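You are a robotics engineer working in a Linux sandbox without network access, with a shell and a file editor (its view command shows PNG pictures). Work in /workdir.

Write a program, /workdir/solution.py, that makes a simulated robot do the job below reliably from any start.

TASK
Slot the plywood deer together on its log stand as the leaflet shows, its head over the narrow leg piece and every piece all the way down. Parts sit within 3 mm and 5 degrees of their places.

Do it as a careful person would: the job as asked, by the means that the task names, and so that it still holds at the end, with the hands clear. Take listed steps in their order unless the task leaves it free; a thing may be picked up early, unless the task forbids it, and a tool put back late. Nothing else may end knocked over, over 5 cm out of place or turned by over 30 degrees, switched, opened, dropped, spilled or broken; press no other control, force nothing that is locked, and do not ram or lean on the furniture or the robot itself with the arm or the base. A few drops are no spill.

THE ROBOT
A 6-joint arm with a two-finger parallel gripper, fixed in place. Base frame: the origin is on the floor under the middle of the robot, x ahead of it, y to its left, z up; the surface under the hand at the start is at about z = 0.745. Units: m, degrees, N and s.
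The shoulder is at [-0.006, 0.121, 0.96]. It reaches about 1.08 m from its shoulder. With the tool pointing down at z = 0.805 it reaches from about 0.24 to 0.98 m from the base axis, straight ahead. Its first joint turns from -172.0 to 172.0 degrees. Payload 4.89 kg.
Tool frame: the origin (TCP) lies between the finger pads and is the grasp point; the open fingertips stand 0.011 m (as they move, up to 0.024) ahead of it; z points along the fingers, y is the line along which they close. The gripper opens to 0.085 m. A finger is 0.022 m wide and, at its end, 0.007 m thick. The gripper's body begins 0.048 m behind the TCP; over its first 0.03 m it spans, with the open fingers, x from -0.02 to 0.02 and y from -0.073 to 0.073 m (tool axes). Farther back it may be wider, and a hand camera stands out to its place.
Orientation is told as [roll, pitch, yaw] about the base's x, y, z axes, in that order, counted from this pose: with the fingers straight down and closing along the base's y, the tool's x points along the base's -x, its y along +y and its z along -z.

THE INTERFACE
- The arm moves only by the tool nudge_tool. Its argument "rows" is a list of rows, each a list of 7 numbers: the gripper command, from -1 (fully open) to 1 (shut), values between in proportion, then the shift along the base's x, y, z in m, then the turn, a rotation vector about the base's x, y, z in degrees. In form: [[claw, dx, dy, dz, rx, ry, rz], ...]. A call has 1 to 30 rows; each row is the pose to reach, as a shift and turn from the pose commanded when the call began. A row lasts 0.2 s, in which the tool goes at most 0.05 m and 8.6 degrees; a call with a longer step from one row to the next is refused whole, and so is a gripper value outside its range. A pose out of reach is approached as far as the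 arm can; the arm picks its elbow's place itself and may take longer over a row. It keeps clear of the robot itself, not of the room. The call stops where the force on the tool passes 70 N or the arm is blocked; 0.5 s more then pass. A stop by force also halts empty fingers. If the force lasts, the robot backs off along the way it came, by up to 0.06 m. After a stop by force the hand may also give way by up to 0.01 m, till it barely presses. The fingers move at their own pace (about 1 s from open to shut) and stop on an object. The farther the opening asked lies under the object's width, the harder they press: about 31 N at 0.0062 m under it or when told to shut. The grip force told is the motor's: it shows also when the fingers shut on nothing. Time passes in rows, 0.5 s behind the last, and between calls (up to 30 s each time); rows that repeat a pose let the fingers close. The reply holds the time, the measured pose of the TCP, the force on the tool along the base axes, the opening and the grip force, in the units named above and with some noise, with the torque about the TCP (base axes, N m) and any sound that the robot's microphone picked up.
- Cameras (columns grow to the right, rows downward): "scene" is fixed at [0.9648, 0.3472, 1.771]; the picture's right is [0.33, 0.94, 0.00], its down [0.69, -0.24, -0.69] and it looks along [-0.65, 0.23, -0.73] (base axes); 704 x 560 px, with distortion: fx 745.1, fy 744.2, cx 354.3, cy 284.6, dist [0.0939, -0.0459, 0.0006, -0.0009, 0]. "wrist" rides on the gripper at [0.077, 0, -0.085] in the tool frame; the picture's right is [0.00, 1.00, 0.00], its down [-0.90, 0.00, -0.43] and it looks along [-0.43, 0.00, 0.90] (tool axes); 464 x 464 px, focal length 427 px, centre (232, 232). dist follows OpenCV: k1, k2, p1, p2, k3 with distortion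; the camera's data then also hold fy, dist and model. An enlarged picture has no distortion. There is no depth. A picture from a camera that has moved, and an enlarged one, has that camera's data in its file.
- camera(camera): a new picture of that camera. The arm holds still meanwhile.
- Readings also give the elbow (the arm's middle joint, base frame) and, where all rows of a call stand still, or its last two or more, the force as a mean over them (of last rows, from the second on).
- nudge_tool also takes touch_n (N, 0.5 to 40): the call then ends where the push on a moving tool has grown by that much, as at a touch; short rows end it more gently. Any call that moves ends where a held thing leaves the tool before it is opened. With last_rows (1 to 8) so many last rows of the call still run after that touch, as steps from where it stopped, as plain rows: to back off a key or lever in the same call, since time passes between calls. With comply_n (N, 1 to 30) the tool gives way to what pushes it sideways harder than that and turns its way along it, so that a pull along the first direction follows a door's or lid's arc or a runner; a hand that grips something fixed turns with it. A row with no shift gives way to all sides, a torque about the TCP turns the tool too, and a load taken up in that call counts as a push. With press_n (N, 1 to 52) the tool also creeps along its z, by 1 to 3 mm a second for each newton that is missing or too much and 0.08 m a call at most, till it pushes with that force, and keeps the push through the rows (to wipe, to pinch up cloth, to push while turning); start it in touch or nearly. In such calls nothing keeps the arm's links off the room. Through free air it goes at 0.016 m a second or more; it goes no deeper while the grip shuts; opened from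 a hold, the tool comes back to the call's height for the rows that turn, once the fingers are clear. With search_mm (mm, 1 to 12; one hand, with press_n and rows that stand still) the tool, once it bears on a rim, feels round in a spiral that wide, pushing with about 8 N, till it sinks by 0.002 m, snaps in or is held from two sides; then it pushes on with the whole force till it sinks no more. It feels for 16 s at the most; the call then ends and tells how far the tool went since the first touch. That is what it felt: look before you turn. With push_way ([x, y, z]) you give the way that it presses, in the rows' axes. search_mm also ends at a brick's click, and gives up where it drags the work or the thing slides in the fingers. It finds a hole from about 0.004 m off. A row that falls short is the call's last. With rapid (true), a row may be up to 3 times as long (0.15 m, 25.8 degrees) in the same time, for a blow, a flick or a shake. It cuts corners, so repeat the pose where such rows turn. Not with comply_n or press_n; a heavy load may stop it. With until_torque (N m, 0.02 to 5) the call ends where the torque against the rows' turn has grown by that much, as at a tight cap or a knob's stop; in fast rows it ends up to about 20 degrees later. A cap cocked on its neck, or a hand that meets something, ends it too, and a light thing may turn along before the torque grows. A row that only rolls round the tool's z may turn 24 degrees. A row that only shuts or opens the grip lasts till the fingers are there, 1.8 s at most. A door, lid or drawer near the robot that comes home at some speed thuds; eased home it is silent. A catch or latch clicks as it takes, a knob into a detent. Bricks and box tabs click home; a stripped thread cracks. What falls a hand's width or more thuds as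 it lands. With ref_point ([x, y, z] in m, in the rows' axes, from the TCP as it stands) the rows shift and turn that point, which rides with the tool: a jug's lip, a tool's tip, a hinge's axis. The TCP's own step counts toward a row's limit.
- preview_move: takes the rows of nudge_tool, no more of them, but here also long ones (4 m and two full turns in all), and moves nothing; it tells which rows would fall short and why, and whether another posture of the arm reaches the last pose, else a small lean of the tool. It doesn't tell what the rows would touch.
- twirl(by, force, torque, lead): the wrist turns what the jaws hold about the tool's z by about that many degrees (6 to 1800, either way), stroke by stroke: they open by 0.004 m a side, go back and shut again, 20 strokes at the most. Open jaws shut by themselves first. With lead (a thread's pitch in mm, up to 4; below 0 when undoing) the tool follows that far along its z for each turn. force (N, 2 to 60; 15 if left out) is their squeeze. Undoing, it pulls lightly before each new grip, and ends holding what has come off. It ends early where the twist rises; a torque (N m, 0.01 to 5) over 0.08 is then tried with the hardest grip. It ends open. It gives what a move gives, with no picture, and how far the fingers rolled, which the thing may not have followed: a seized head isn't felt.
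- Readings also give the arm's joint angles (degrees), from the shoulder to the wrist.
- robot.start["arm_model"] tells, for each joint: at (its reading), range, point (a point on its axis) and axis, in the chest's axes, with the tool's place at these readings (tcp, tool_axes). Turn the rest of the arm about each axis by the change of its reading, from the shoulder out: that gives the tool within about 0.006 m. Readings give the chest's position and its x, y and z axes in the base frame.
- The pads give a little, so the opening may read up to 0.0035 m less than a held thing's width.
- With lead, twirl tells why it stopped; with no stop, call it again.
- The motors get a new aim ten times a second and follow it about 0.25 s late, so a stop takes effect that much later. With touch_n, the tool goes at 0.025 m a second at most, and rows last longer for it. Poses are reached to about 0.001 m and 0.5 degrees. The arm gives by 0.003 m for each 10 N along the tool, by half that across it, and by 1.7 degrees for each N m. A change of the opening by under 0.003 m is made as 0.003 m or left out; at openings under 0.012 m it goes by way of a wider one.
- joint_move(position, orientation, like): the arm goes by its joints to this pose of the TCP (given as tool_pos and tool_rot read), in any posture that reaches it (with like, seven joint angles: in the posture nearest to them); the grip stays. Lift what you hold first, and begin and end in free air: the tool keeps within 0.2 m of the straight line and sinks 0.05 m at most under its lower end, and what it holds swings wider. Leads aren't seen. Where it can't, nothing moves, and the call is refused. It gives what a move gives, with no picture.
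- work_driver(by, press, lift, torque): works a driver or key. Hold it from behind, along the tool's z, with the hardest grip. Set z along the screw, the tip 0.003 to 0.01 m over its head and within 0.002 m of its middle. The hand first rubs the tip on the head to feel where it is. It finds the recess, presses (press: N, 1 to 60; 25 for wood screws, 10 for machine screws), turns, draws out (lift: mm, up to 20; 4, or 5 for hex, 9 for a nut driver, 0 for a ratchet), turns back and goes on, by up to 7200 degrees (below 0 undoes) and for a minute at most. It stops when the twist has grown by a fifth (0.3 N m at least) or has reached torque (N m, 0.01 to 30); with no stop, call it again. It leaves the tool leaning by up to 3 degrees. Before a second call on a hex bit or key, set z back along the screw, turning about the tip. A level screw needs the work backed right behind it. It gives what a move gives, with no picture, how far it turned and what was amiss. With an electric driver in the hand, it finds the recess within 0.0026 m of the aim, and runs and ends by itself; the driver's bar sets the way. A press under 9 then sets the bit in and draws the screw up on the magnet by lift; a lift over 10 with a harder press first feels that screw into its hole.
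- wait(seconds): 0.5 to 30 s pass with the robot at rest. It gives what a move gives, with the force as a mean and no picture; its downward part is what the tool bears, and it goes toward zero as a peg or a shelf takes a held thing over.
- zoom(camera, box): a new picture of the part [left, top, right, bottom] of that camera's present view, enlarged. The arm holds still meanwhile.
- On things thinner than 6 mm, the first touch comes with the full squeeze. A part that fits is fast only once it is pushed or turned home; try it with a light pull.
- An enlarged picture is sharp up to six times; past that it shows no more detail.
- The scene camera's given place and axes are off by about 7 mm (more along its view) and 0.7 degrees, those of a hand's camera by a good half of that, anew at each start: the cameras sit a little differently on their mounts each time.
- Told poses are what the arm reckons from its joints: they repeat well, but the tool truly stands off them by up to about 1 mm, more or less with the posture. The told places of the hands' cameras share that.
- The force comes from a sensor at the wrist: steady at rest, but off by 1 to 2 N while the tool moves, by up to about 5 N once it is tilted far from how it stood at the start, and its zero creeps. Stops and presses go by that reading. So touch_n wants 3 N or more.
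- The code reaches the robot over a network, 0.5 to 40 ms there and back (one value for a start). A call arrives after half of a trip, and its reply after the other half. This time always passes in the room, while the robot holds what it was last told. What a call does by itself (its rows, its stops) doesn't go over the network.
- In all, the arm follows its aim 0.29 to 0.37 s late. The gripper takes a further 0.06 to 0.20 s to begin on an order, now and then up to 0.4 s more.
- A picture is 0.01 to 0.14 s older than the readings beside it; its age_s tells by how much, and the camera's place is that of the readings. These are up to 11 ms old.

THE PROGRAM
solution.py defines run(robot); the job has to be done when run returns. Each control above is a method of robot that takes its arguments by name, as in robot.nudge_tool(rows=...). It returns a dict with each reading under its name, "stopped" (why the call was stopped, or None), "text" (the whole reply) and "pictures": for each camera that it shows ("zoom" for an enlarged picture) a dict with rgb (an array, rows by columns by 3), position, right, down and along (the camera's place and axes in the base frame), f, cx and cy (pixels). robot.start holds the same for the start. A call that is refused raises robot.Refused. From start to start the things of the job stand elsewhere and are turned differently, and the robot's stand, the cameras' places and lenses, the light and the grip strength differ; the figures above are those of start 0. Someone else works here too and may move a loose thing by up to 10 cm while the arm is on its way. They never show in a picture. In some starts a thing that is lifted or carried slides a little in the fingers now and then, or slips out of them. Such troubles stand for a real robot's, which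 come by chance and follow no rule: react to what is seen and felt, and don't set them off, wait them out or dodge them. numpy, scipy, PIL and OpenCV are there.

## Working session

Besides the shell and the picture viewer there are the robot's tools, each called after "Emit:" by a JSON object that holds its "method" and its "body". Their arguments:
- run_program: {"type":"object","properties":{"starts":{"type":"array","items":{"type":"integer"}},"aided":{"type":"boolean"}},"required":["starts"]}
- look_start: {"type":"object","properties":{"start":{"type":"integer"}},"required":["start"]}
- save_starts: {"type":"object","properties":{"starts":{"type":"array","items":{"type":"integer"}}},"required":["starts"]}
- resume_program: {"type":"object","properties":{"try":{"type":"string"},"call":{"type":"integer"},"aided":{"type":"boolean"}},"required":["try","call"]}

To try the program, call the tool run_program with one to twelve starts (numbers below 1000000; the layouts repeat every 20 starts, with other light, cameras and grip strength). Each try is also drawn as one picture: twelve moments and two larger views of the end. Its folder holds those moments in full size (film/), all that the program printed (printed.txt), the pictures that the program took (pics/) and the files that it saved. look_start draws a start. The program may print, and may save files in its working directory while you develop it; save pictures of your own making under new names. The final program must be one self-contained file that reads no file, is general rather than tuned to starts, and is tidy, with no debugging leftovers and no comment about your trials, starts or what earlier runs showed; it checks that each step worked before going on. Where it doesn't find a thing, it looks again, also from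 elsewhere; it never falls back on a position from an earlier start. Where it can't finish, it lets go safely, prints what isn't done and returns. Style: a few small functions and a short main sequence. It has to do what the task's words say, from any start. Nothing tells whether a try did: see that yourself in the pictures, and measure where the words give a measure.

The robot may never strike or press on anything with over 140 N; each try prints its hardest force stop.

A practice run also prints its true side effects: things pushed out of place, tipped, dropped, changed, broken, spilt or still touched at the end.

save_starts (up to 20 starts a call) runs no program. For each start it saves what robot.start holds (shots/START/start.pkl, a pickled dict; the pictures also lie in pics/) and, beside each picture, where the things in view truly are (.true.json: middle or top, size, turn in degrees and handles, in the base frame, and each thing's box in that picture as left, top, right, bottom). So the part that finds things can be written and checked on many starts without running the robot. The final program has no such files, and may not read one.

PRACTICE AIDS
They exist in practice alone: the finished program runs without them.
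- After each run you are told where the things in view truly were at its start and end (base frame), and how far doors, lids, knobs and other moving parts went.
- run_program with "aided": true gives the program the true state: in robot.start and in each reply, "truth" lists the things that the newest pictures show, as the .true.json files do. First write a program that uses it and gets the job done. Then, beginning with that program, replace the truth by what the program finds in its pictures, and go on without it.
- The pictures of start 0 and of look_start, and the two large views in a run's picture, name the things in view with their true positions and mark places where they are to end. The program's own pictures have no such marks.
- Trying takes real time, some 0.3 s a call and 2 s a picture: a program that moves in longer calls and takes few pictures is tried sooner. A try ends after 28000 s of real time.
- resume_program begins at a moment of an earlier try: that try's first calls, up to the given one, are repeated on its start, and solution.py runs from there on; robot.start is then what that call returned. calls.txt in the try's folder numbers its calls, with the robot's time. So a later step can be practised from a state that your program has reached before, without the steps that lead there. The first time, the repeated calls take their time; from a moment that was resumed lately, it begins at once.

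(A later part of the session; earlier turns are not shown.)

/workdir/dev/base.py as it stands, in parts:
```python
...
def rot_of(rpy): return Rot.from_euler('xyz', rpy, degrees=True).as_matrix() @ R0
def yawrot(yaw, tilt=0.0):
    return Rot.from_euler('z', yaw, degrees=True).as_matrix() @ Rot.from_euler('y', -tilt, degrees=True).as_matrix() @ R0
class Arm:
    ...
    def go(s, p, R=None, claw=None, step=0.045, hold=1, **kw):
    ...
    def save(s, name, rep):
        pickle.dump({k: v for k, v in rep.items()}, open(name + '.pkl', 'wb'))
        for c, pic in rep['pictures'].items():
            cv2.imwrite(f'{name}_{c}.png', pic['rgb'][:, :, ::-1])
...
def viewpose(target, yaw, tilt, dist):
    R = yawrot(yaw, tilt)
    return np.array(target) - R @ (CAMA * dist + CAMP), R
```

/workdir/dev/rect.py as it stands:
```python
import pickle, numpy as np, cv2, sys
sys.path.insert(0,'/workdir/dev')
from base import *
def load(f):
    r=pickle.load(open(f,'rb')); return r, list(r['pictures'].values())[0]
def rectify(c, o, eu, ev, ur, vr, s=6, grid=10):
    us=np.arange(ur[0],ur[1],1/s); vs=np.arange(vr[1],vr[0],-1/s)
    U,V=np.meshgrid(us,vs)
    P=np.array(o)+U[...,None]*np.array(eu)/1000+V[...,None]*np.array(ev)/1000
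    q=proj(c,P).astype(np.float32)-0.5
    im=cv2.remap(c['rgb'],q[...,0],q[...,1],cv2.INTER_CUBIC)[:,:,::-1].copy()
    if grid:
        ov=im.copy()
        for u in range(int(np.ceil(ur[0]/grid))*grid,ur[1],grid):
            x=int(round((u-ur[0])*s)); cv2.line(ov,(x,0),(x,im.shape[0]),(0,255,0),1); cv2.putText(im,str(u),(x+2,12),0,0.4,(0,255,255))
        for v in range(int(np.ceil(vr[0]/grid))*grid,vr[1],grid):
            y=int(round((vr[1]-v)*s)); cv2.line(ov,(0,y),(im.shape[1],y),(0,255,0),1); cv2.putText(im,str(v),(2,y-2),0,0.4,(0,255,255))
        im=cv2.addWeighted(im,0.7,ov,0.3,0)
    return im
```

Emit:
{"method": "run_program", "body": {"starts": [0], "aided": true}}

```text
start 0: the program ran to its end; ended at 132 s after 76 calls; force stops 0; side effects: none; picture: runs/006_start0/film.png
truly, at the start (base frame, m): narrow leg piece middle [0.03, 0.665, 0.793], turned 0.0 degrees; wide leg piece middle [0.37, 0.77, 0.793], turned 0.0 degrees; deer body middle [0.0, 0.77, 0.791], turned 0.0 degrees; antler piece middle [0.435, 0.665, 0.784], turned 0.0 degrees; deer tail middle [0.34, 0.645, 0.773], turned 0.0 degrees
truly, at the end (base frame, m): narrow leg piece middle [0.03, 0.665, 0.793], turned 0.0 degrees; wide leg piece middle [0.371, 0.77, 0.793], turned 0.0 degrees; antler piece middle [0.435, 0.663, 0.784], turned 0.0 degrees; deer tail middle [0.34, 0.645, 0.773], turned -1.0 degrees; slotted log stand middle [0.2, 0.729, 0.767], turned 0.0 degrees; deer kit board middle [0.2, 0.695, 0.754], turned 0.0 degrees; deer leaflet middle [0.2, 0.985, 0.878], turned 0.0 degrees
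deer body [-0.0141, 0.7701, 0.7936] [0.4, 0.2, 0.4] None 0.0297
[-0.0141, 0.7701, 0.7937] [0.4, 0.0, 0.5] 0.0059 30.1
[-0.0142, 0.7699, 0.8244] [0.5, -0.3, -0.6] 0.0059 29.7
[0.3004, 0.5496, 1.0003] [-33.5, -0.2, 72.4]
[-0.0135, 0.7698, 0.7945] [0.3, 0.1, 0.1] None
narrow leg piece [0.0302, 0.665, 0.8262] [0.4, 0.4, 0.4] None 0.03
[0.0302, 0.665, 0.8262] [0.4, 0.4, 0.2] 0.0059 29.9
[0.0301, 0.665, 0.856] [0.4, 0.3, -0.1] 0.0059 30.4
[0.3003, 0.5494, 1.0004] [-33.4, -0.1, 72.3]
[0.0298, 0.6648, 0.826] [0.1, 0.1, 0.7] None
wide leg piece [0.3706, 0.7697, 0.8258] [0.4, 0.0, 0.2] None 0.03
[0.3701, 0.7697, 0.826] [0.5, 0.4, 0.1] 0.0059 29.4
[0.3698, 0.7697, 0.8563] [0.3, 0.1, -0.5] 0.0059 30.0
[0.3003, 0.5492, 1.0] [-33.6, -0.2, 72.3]
[0.3704, 0.7699, 0.826] [0.6, 0.0, 0.9] None
antler piece [0.4351, 0.6649, 0.8024] [0.6, 0.3, 0.2] None 0.03
[0.4351, 0.665, 0.8024] [0.4, 0.3, 0.1] 0.0059 30.0
[0.4351, 0.6651, 0.8321] [0.5, 0.4, -0.3] 0.0059 30.3
[0.3004, 0.5498, 1.0005] [-33.6, -0.2, 72.5]
stopped stopped in row 1: the force on the tool changed by as much as was asked; the commanded pose now lies on the row's line, as far along as the tool got
[0.4351, 0.6643, 0.8123] [0.8, 0.6, 0.9] stopped in row 1: the force on the tool changed by as much as was asked; the commanded pose now lies on the row's line, as far along as the tool got
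deer tail [0.3401, 0.6458, 0.8009] [0.4, 0.5, 0.3] None 0.03
[0.3401, 0.6458, 0.8009] [0.2, 0.3, 0.3] 0.0059 29.5
[0.3401, 0.6455, 0.831] [0.5, 0.4, 0.0] 0.0059 29.2
[0.2997, 0.5503, 0.9999] [-33.9, -0.3, 72.1]
[0.3403, 0.6453, 0.8008] [0.7, 0.4, 1.6] None
```

```bash
cd /workdir; python3 -c "
import sys; sys.path.insert(0,'dev')
from rect import *
ims=[cv2.imread(f'runs/006_start0/show{k}_zoom.png') for k in range(5)]
ims=[cv2.resize(i,(560,445)) for i in ims]
h=[cv2.resize(cv2.imread(f'runs/006_start0/held{k}_wrist.png'),(336,336)) for k in range(5)]
cv2.imwrite('/tmp/m.png',np.vstack([np.hstack(ims[:3]),np.hstack(ims[3:]+[ims[0]*0]),np.hstack(h)]))
"
```

```text
(no output)
```

View /tmp/m.png

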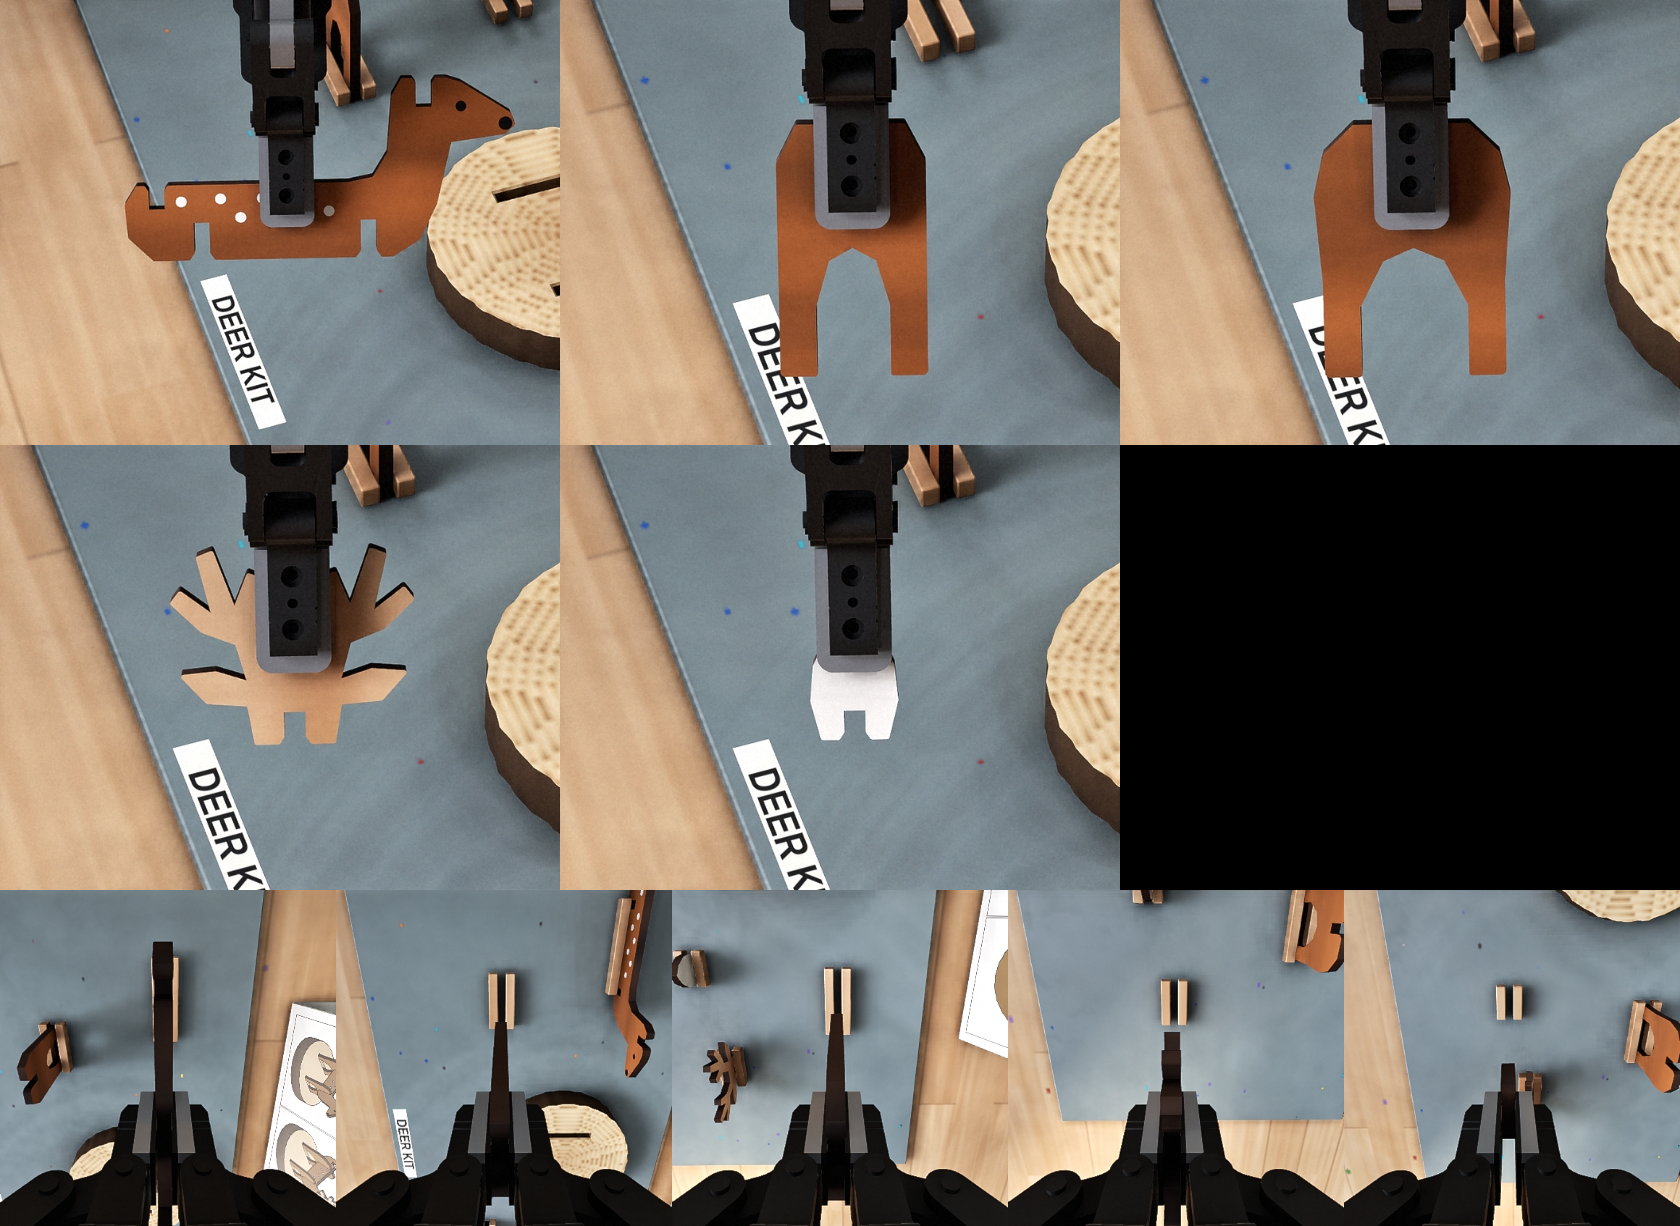

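```bash
cd /workdir; cat > /tmp/a.py <<'EOF'
import sys; sys.path.insert(0,'dev')
from rect import *
poses=[([0.3004, 0.5496, 1.0003],[-33.5, -0.2, 72.4],0.0397,-0.014),([0.3003, 0.5494, 1.0004],[-33.4, -0.1, 72.3],0.072,0),([0.3003, 0.5492, 1.0],[-33.6, -0.2, 72.3],0.072,0),([0.3004, 0.5498, 1.0005],[-33.6, -0.2, 72.5],0.0484,0),([0.2997, 0.5503, 0.9999],[-33.9, -0.3, 72.1],0.047,0)]
ims=[]
for k,(p,e,dz,dx) in enumerate(poses):
    r,c=load(f'runs/006_start0/show{k}.pkl')
    R=rot_of(e); o=np.array(p)+R[:,2]*dz+R[:,0]*dx-R[:,1]*0.003
    w=[100,42,45,52,30][k]
    ims.append(rectify(c,o,-R[:,0],-R[:,2],(-w,w),(-20,90),5))
print(c['f'],c['position'],r['text'])
a=np.hstack([ims[0],ims[1]]); b=np.hstack(ims[2:]); b=np.pad(b,((0,0),(0,a.shape[1]-b.shape[1]),(0,0)))
cv2.imwrite('/tmp/m.png',np.vstack([a,b]))
EOF
python3 /tmp/a.py
```

```text
4450.5 [0.9648 0.3472 1.771 ] 5.97 times; it has an f, cx and cy of its own
```

View /tmp/m.png

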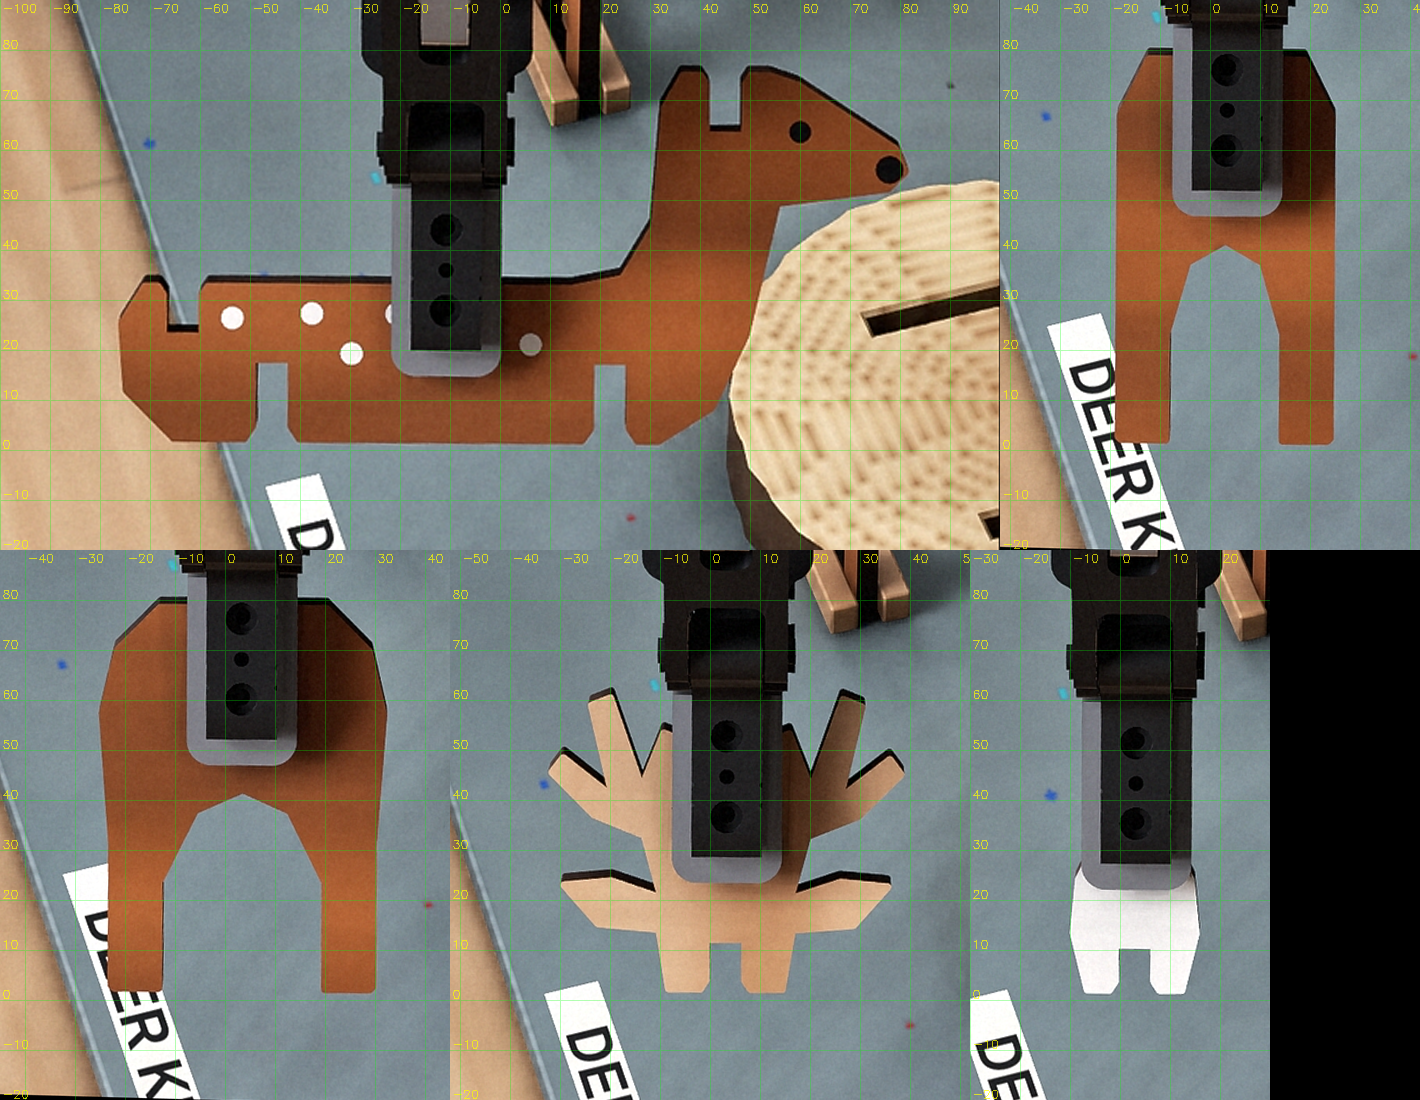

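```bash
cd /workdir; cat dev/base.py > solution.py; cat >> solution.py <<'EOF'
def truth(robot, a):
    r = robot.camera(camera='scene'); T = {t['name']: t for t in r['truth']}
    r = robot.camera(camera='wrist'); T.update({t['name']: t for t in r['truth']})
    return T
def run(robot):
    a = Arm(robot)
    T = {t['name']: np.array(t['centre']) for t in robot.start['truth']}
    st = T['deer body'] + [0.2, -0.041, -0.011]
    floor = None
    for k, (name, dz, dx, sx, yaw) in enumerate([('narrow leg piece', .068, 0, .034, 90), ('wide leg piece', .068, 0, -.034, 90), ('deer body', 0.039, -0.0145, 0, 0), ('antler piece', .048, 0, .057, 90), ('deer tail', .047, 0, -.051, 90)]):
        g = np.array([T[name][0] + dx, T[name][1], 0.754 + dz])
        a.go([a.p[0], a.p[1], 0.98])
        a.go([g[0], g[1], 0.98], yawrot(0), claw=0.3)
        a.go(g + [0, 0, 0.04]); a.go(g, step=0.02)
        r = a.go(a.p, claw=1.0, hold=4); print(name, r['tool_pos'], r['finger_gap'], r['grip_force'])
        a.go(g + [0, 0, 0.02], step=0.01)
        a.go([g[0], g[1], 0.98])
        a.go([st[0] + sx, st[1], 0.98], yawrot(yaw))
        z0 = [0.780, 0.780, (floor or 0) + 0.078, (floor or 0) + 0.121, (floor or 0) + 0.078][k] + dz
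        r = a.go([st[0] + sx, st[1], z0 + 0.004], hold=4)
        a.save(f'above{k}', robot.camera(camera='wrist'))
        f0 = np.array(r['ft_force'])
        for i in range(25):
            r = a.go(a.p - [0, 0, 0.002], hold=2)
            f = np.array(r['ft_force']) - f0
            print('   ', round((z0 - a.p[2]) * 1000, 1), r['tool_pos'], r['tool_rot'], f.round(1), r['wrist_torque'], r.get('sound', ''))
            if f[2] > 18: break
        if k == 0: floor = r['tool_pos'][2] - dz
        a.go(a.p + [0, 0, f[2] * 0.0003 * 0.8])
        r = a.go(a.p, claw=0.55, hold=3); print(r['finger_gap'])
        a.go(a.p + [0, 0, 0.03], step=0.01)
        a.go([a.p[0], a.p[1], 0.98])
        for n, t in truth(robot, a).items(): 
            if n in (name, 'slotted log stand'): print(t)
    for k, yaw in enumerate([90, 0, 45]):
        a.go(*viewpose(st + [0.01, 0, 0.07], yaw, 30, 0.33), claw=-1)
        a.save(f'end{k}', robot.zoom(camera='wrist', box=[92, 92, 372, 372]))
EOF
```

```text
(no output)
```

Emit:
{"method": "run_program", "body": {"starts": [0], "aided": true}}

```text
start 0: the program ran to its end; ended at 235 s after 174 calls; force stops 0; side effects: none; picture: runs/007_start0/film.png
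truly, at the start (base frame, m): narrow leg piece middle [0.03, 0.665, 0.793], turned 0.0 degrees; wide leg piece middle [0.37, 0.77, 0.793], turned 0.0 degrees; deer body middle [0.0, 0.77, 0.791], turned 0.0 degrees; antler piece middle [0.435, 0.665, 0.784], turned 0.0 degrees; deer tail middle [0.34, 0.645, 0.773], turned 0.0 degrees
truly, at the end (base frame, m): narrow leg piece middle [0.234, 0.729, 0.805], turned 90.0 degrees; wide leg piece middle [0.166, 0.729, 0.805], turned 90.0 degrees; deer body middle [0.215, 0.729, 0.849], turned 0.0 degrees; antler piece middle [0.257, 0.729, 0.895], turned 90.0 degrees; deer tail middle [0.148, 0.729, 0.844], turned 90.0 degrees; slotted log stand middle [0.2, 0.728, 0.767], turned 0.0 degrees; deer kit board middle [0.2, 0.695, 0.754], turned 0.0 degrees; deer leaflet middle [0.2, 0.985, 0.878], turned 0.0 degrees
 
    30.0 [0.2585, 0.7296, 0.9115] [-0.3, -0.4, 89.7] [ 2.5  0.3 10.4] [-0.07, 0.04, 0.02] 
    32.0 [0.2588, 0.7298, 0.9112] [-0.3, -0.5, 89.7] [ 2.8  0.4 13.5] [-0.11, 0.05, 0.02] 
    34.0 [0.2592, 0.7294, 0.9109] [-0.3, -0.7, 89.7] [ 2.9  0.6 17.3] [-0.11, 0.04, 0.02] 
    36.0 [0.2593, 0.73, 0.9106] [-0.4, -0.7, 89.7] [ 3.8 -0.3 21.1] [-0.12, 0.06, 0.02] 
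0.0189
{'name': 'antler piece', 'centre': [0.257, 0.729, 0.895], 'size': [0.072, 0.006, 0.06], 'yaw': 90.0, 'tilt': 0, 'foot_top_z': [0.865, 0.925]}
{'name': 'slotted log stand', 'centre': [0.2, 0.728, 0.767], 'size': [0.146, 0.142, 0.026], 'yaw': 0.0, 'tilt': 0, 'foot_top_z': [0.754, 0.78]}
deer tail [0.3405, 0.6445, 0.8015] 0.0059 29.2
    -2.0 [0.1492, 0.7292, 0.8929] [0.2, 0.1, 89.8] [ 0.2 -0.1  0.1] [-0.08, 0.06, -0.01] 
    0.0 [0.1492, 0.7291, 0.8911] [0.2, 0.1, 89.8] [-0.3  0.  -0.1] [-0.1, -0.01, 0.02] 
    2.0 [0.1494, 0.729, 0.8891] [0.2, 0.1, 89.8] [ 0.  -0.4  0.4] [-0.05, 0.01, 0.01] 
    4.0 [0.1489, 0.7291, 0.8868] [0.2, 0.1, 89.8] [ 0.2 -0.4 -0.1] [-0.03, 0.05, 0.02] 
    6.0 [0.1492, 0.729, 0.8851] [0.2, 0.1, 89.8] [ 0.  -0.2  0. ] [-0.07, 0.03, 0.03] 
    8.0 [0.1493, 0.7294, 0.8832] [0.2, 0.1, 89.8] [ 0.2 -0.5 -0.3] [-0.04, 0.07, 0.0] 
    10.0 [0.149, 0.7292, 0.881] [0.2, 0.1, 89.8] [-0.5 -0.2  0.4] [-0.07, -0.05, 0.0] 
    12.0 [0.1492, 0.7292, 0.8787] [0.2, 0.1, 89.8] [ 0.2 -0.3  0.1] [-0.07, 0.05, 0.03] 
    14.0 [0.1491, 0.7293, 0.877] [0.2, 0.1, 89.8] [ 0.1 -0.3 -0.1] [-0.07, 0.03, 0.02] 
    16.0 [0.1491, 0.7294, 0.8749] [0.2, 0.1, 89.8] [ 0.1 -0.4  0.2] [-0.04, 0.03, 0.03] 
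    18.0 [0.1491, 0.7293, 0.8728] [0.2, 0.1, 89.8] [ 0.  -0.2  0.2] [-0.07, 0.02, 0.01] 
    20.0 [0.1488, 0.7296, 0.8722] [0.2, 0.1, 89.8] [-0.8 -0.4  2.7] [-0.08, -0.02, 0.02] 
    22.0 [0.1483, 0.7292, 0.8718] [0.2, -0.1, 89.8] [-0.8  0.2  5.5] [-0.01, 0.03, 0.02] 
    24.0 [0.1488, 0.7293, 0.8714] [0.3, 0.0, 89.8] [-1.9 -0.6  8.2] [-0.03, 0.06, 0.03] 
    26.0 [0.149, 0.7297, 0.8712] [0.3, -0.1, 89.8] [-2.4 -0.9 11.9] [-0.08, 0.1, 0.03] 
    28.0 [0.1484, 0.7296, 0.8707] [0.3, -0.2, 89.8] [-3.2 -0.4 15.9] [-0.07, 0.06, 0.03] 
    30.0 [0.1482, 0.7301, 0.8704] [0.3, -0.2, 89.8] [-4.1 -1.5 19.9] [-0.12, 0.1, 0.01] 
0.0189
{'name': 'deer tail', 'centre': [0.148, 0.729, 0.844], 'size': [0.026, 0.006, 0.039], 'yaw': 90.0, 'tilt': 0, 'foot_top_z': [0.825, 0.864]}
{'name': 'slotted log stand', 'centre': [0.2, 0.728, 0.767], 'size': [0.146, 0.142, 0.026], 'yaw': 0.0, 'tilt': 0, 'foot_top_z': [0.754, 0.78]}
```

```bash
cd /workdir; grep -v "^    \(-2\|0\|4\|8\|10\|12\)\.0" runs/007_start0/printed.txt | head -62 | cut -c1-170; python3 -c "
import cv2,numpy as np
cv2.imwrite('/tmp/m.png',np.vstack([np.hstack([cv2.imread(f'runs/007_start0/end{k}_zoom.png')[::-1,::-1] for k in range(3)]),np.hstack([cv2.imread(f'runs/007_start0/above{k}_wrist.png') for k in (0,2,3)])]))"
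```

```text
narrow leg piece [0.0298, 0.6648, 0.8222] 0.0059 30.0
    2.0 [0.2342, 0.7291, 0.8465] [0.2, 0.1, 90.0] [-0.1  0.4  2.3] [0.03, 0.11, 0.02] 
    6.0 [0.2337, 0.7284, 0.8419] [0.1, 0.2, 90.0] [-0.1 -0.1 -0.3] [-0.03, 0.01, 0.01] 
    14.0 [0.2338, 0.7284, 0.8343] [0.2, 0.1, 90.0] [0.  0.  0.9] [-0.04, 0.03, 0.03] 
    16.0 [0.2338, 0.7284, 0.8342] [0.1, 0.1, 90.0] [-0.5 -1.1  4.1] [-0.01, 0.03, 0.02] 
    18.0 [0.2339, 0.7285, 0.8342] [0.2, 0.1, 89.9] [-0.7 -1.7  8. ] [-0.09, 0.06, 0.02] 
    20.0 [0.2339, 0.7287, 0.8342] [0.1, 0.1, 89.9] [-1.1 -2.8 12.6] [-0.14, 0.11, 0.01] 
    22.0 [0.234, 0.7289, 0.8342] [0.1, 0.1, 89.9] [-1.2 -3.1 15.9] [-0.19, 0.13, 0.01] 
    24.0 [0.2341, 0.7291, 0.8341] [0.2, 0.1, 89.9] [-1.6 -4.6 19.7] [-0.22, 0.15, 0.0] 
0.0189
{'name': 'narrow leg piece', 'centre': [0.234, 0.729, 0.805], 'size': [0.044, 0.006, 0.078], 'yaw': 90.0, 'tilt': 0, 'foot_top_z': [0.766, 0.844]}
{'name': 'slotted log stand', 'centre': [0.2, 0.728, 0.767], 'size': [0.146, 0.142, 0.026], 'yaw': 0.0, 'tilt': 0, 'foot_top_z': [0.754, 0.78]}
wide leg piece [0.37, 0.77, 0.8223] 0.0059 30.0
    2.0 [0.1658, 0.729, 0.8462] [0.1, 0.1, 90.0] [-1.1  0.2  1. ] [0.01, 0.06, 0.0] 
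    6.0 [0.1658, 0.7291, 0.8421] [0.0, 0.1, 90.1] [-0.5 -0.5 -0.4] [0.03, 0.05, 0.01] 
    14.0 [0.1658, 0.7291, 0.8345] [0.0, 0.1, 90.1] [-0.1  0.   0.6] [-0.06, 0.1, 0.02] 
    16.0 [0.1658, 0.7292, 0.8344] [0.0, 0.1, 90.1] [-0.3 -0.7  4.1] [-0.08, 0.12, 0.01] 
    18.0 [0.1659, 0.7293, 0.8344] [0.0, 0.1, 90.1] [-0.8 -1.2  7.4] [-0.16, 0.13, 0.01] 
    20.0 [0.1659, 0.7294, 0.8344] [0.0, 0.1, 90.0] [-1.  -3.3 12.9] [-0.17, 0.11, 0.0] 
    22.0 [0.166, 0.7296, 0.8344] [0.0, 0.1, 90.0] [-1.  -3.9 16.2] [-0.24, 0.13, 0.0] 
    24.0 [0.1659, 0.7296, 0.8342] [0.0, -0.1, 90.0] [-0.8 -1.7 19.8] [-0.22, 0.16, 0.01] 
0.0189
{'name': 'wide leg piece', 'centre': [0.166, 0.729, 0.805], 'size': [0.058, 0.006, 0.078], 'yaw': 90.0, 'tilt': 0, 'foot_top_z': [0.766, 0.844]}
{'name': 'slotted log stand', 'centre': [0.2, 0.728, 0.767], 'size': [0.146, 0.142, 0.026], 'yaw': 0.0, 'tilt': 0, 'foot_top_z': [0.754, 0.78]}
deer body [-0.0146, 0.77, 0.7933] 0.0059 30.1
    2.0 [0.1999, 0.7285, 0.881] [-0.2, -0.1, 0.0] [ 0.3 -0.3  0.2] [-0.06, 0.06, 0.03] 
    6.0 [0.1999, 0.729, 0.8768] [-0.2, -0.1, 0.0] [ 0.4 -0.3 -0.1] [-0.06, 0.09, 0.02] 
    14.0 [0.1999, 0.7288, 0.8687] [-0.2, -0.1, 0.0] [ 0.2 -0.2  0.4] [-0.06, 0.07, -0.01] 
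    16.0 [0.1999, 0.7287, 0.8669] [-0.2, -0.1, 0.0] [ 0.4 -0.4 -0.1] [-0.04, 0.08, 0.02] 
    18.0 [0.2, 0.7289, 0.8649] [-0.2, -0.1, 0.0] [ 0.  -0.3  0.2] [-0.07, 0.04, 0.03] 
    20.0 [0.1998, 0.7287, 0.8629] [-0.2, -0.1, 0.0] [-0.1 -0.5 -0.3] [-0.02, 0.01, 0.02] 
    22.0 [0.1999, 0.729, 0.8607] [-0.2, -0.1, 0.0] [0.1 0.  0.1] [-0.09, 0.04, 0.02] 
    24.0 [0.1998, 0.7289, 0.8588] [-0.2, -0.1, 0.0] [-0.3 -0.2  0.3] [-0.06, -0.01, 0.02] 
    26.0 [0.1999, 0.7288, 0.8569] [-0.2, -0.1, 0.0] [ 0.1 -0.1  0.2] [-0.08, 0.05, 0.02] 
    28.0 [0.1998, 0.7288, 0.8551] [-0.2, -0.1, 0.0] [ 0.6 -0.3  0.1] [-0.06, 0.11, 0.02] 
    30.0 [0.1998, 0.7289, 0.8531] [-0.2, -0.1, 0.0] [ 0.5 -0.2  0.1] [-0.07, 0.09, 0.0] 
    32.0 [0.1999, 0.7288, 0.8512] [-0.2, -0.1, 0.0] [ 0.5 -0.4  0.9] [-0.03, 0.06, 0.02] 
    34.0 [0.2001, 0.7289, 0.8511] [-0.1, -0.1, 0.0] [ 0.6 -0.7  4.2] [-0.07, 0.07, 0.03] 
    36.0 [0.2004, 0.7291, 0.8511] [-0.1, -0.1, 0.0] [ 0.3 -1.8  8.2] [-0.06, 0.08, 0.03] 
    38.0 [0.2005, 0.7295, 0.851] [0.0, -0.1, 0.0] [ 0.  -2.5 11.9] [-0.11, 0.08, 0.0] 
    40.0 [0.2006, 0.7295, 0.851] [0.1, -0.1, 0.0] [ 0.3 -1.7 15.6] [-0.05, 0.14, -0.01] 
    42.0 [0.2007, 0.7296, 0.8509] [0.2, -0.1, 0.0] [ 0.3 -1.9 19.4] [-0.12, 0.16, 0.0] 
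0.0189
{'name': 'deer body', 'centre': [0.215, 0.729, 0.849], 'size': [0.159, 0.006, 0.075], 'yaw': 0.0, 'tilt': 0, 'foot_top_z': [0.812, 0.887]}
{'name': 'slotted log stand', 'centre': [0.2, 0.728, 0.767], 'size': [0.146, 0.142, 0.026], 'yaw': 0.0, 'tilt': 0, 'foot_top_z': [0.754, 0.78]}
antler piece [0.4353, 0.6651, 0.8021] 0.0059 29.9
    2.0 [0.2572, 0.7286, 0.933] [-0.1, -0.2, 89.7] [ 0.   0.2 -0.4] [-0.01, 0.0, 0.01] 
    6.0 [0.2571, 0.7287, 0.9292] [-0.1, -0.2, 89.7] [ 0.2  0.3 -0.1] [0.0, 0.05, 0.01] 
    14.0 [0.257, 0.7288, 0.921] [-0.1, -0.2, 89.7] [0.2 0.4 0.1] [-0.04, 0.04, 0.01] 
    16.0 [0.2572, 0.7288, 0.9189] [-0.1, -0.2, 89.7] [0.3 0.4 0.1] [-0.05, 0.04, 0.02] 
    18.0 [0.257, 0.7287, 0.9168] [-0.1, -0.2, 89.7] [0.1 0.3 0. ] [-0.02, 0.02, 0.01] 
    20.0 [0.2569, 0.7287, 0.915] [-0.1, -0.2, 89.7] [0.6 0.6 0.2] [-0.05, 0.09, 0.01] 
    22.0 [0.257, 0.7288, 0.9132] [-0.1, -0.2, 89.7] [0.1 0.6 0.2] [-0.06, 0.04, 0.01] 
    24.0 [0.2573, 0.7286, 0.9123] [-0.1, -0.2, 89.7] [0.5 0.3 2.8] [-0.01, 0.0, 0.02] 
    26.0 [0.2578, 0.7288, 0.9119] [-0.2, -0.3, 89.7] [1.2 0.5 4.7] [-0.05, 0.05, 0.02] 
    28.0 [0.258, 0.7298, 0.9117] [-0.3, -0.4, 89.7] [2.1 0.2 8.8] [-0.05, 0.05, 0.02] 
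    30.0 [0.2585, 0.7296, 0.9115] [-0.3, -0.4, 89.7] [ 2.5  0.3 10.4] [-0.07, 0.04, 0.02] 
    32.0 [0.2588, 0.7298, 0.9112] [-0.3, -0.5, 89.7] [ 2.8  0.4 13.5] [-0.11, 0.05, 0.02] 
    34.0 [0.2592, 0.7294, 0.9109] [-0.3, -0.7, 89.7] [ 2.9  0.6 17.3] [-0.11, 0.04, 0.02] 
    36.0 [0.2593, 0.73, 0.9106] [-0.4, -0.7, 89.7] [ 3.8 -0.3 21.1] [-0.12, 0.06, 0.02] 
0.0189
{'name': 'antler piece', 'centre': [0.257, 0.729, 0.895], 'size': [0.072, 0.006, 0.06], 'yaw': 90.0, 'tilt': 0, 'foot_top_z': [0.865, 0.925]}
```

View /tmp/m.png

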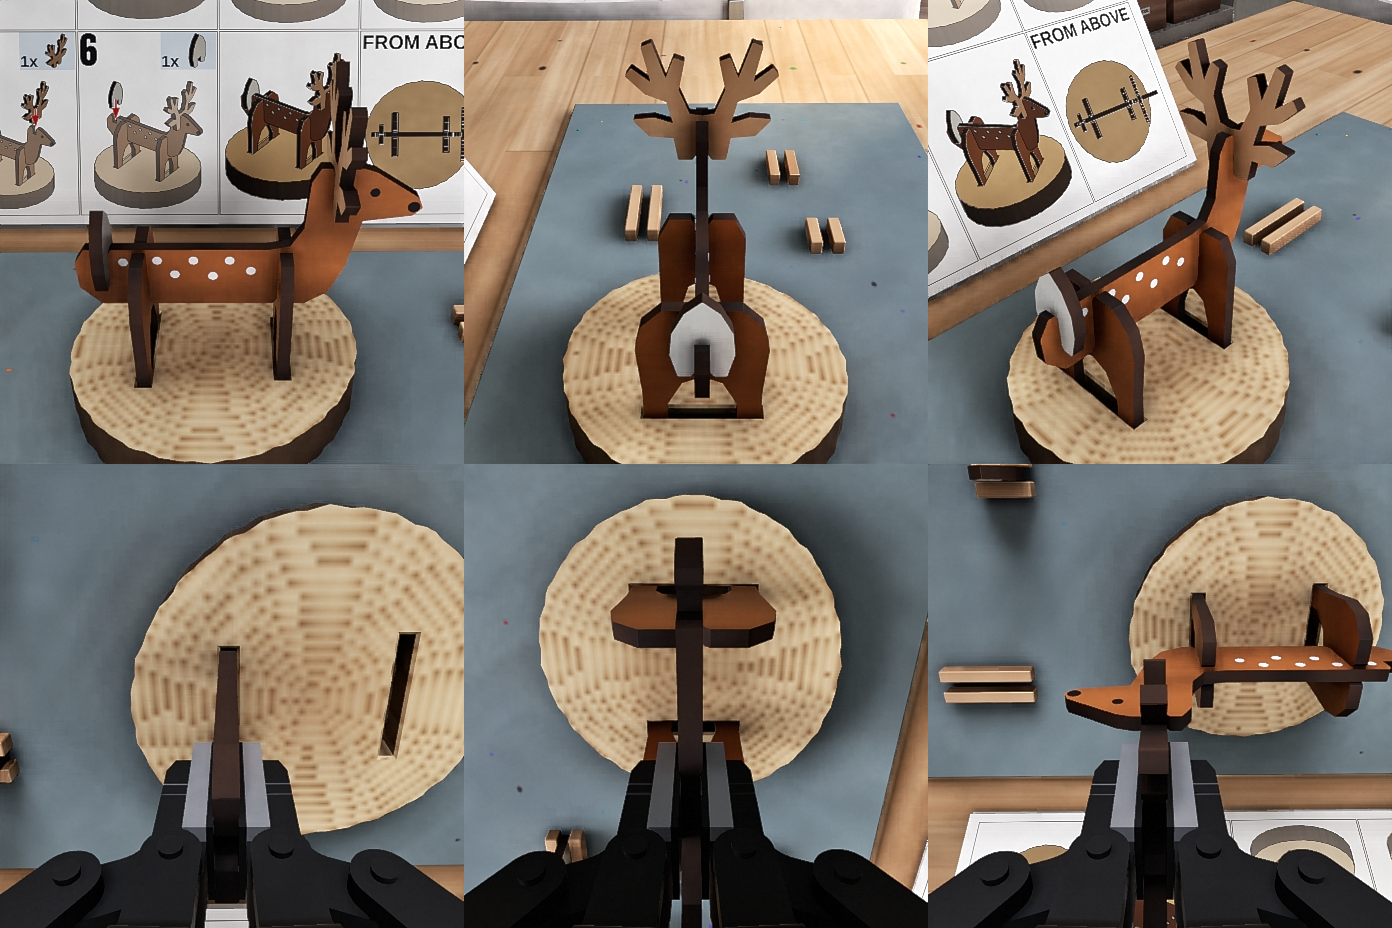

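```bash
cd /workdir; cat dev/base.py > solution.py; cat >> solution.py <<'EOF'
K = {}
def look(robot, a, tag, cams=('wrist',), held=None):
    for cam in cams:
        r = robot.camera(camera=cam)
        for t in r['truth']:
            n = t['name']
            if n == held:
                rel = (rot_of(r['tool_rot']).T @ (np.array(t['centre']) - r['tool_pos']) * 1000).round(1)
                print('  held', tag, r['time'], rel, t['yaw'], t['tilt'], r['finger_gap'])
            elif n in K and (np.linalg.norm(np.array(t['centre']) - K[n]['centre']) > 0.0025 or abs(t['yaw'] - K[n]['yaw']) > 1.5) and n not in a.done:
                print('  MOVED', tag, r['time'], n, K[n]['centre'], t['centre'], t['yaw'], t['tilt'])
            K[n] = t
def run(robot):
    a = Arm(robot); a.done = []
    K.update({t['name']: t for t in robot.start['truth']})
    st = np.array(K['deer body']['centre']) + [0.2, -0.041, -0.011]
    a.go([a.p[0], a.p[1], 1.05])
    a.go(*viewpose(st, 90, 0, 0.4)); look(robot, a, 'first', ('wrist', 'scene'))
    for k, (name, dz, dx, sx, yaw, seat) in enumerate([('narrow leg piece', .068, 0, .034, 90, .766), ('wide leg piece', .068, 0, -.034, 90, .766), ('deer body', 0.039, -0.0145, 0, 0, .812), ('antler piece', .048, 0, .057, 90, .865), ('deer tail', .047, 0, -.051, 90, .825)]):
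        print(name)
        a.go([a.p[0], a.p[1], 0.98])
        for it in range(3):
            t = K[name]; y = t['yaw']; u = np.array([np.cos(np.radians(y)), np.sin(np.radians(y)), 0])
            g = np.array([t['centre'][0], t['centre'][1], 0.754 + dz]) + dx * u
            a.go([g[0], g[1], 0.98], yawrot(y), claw=0.3)
            a.go(g + [0, 0, 0.06]); look(robot, a, 'pre')
            if np.linalg.norm(np.array(K[name]['centre']) - t['centre']) < 0.002: break
        a.go(g, step=0.02)
        r = a.go(a.p, claw=1.0, hold=4); a.done.append(name)
        look(robot, a, 'grip', held=name)
        a.go(g + [0, 0, 0.02], step=0.01)
        a.go([g[0], g[1], 0.98]); look(robot, a, 'lift', held=name)
        for it in range(3):
            t = K['slotted log stand']; y = t['yaw']; u = np.array([np.cos(np.radians(y)), np.sin(np.radians(y)), 0])
            q = np.array([t['centre'][0], t['centre'][1], seat + dz]) + sx * u
            a.go([q[0], q[1], 0.98], yawrot(yaw + y)); look(robot, a, 'carry', held=name)
            if np.linalg.norm(np.array(K['slotted log stand']['centre']) - t['centre']) < 0.002: break
        a.go(q + [0, 0, [.018, .018, .036, .026, .024][k]], hold=3); look(robot, a, 'above', held=name)
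        r = a.go(q - [0, 0, 0.003], step=0.002, touch_n=6); print('   seat err', round((r['tool_pos'][2] - q[2]) * 1000, 1), r['ft_force'])
        r = a.go(a.p, claw=0.55, hold=3)
        a.go(a.p + [0, 0, 0.03], step=0.01)
EOF
```

```text
(no output)
```

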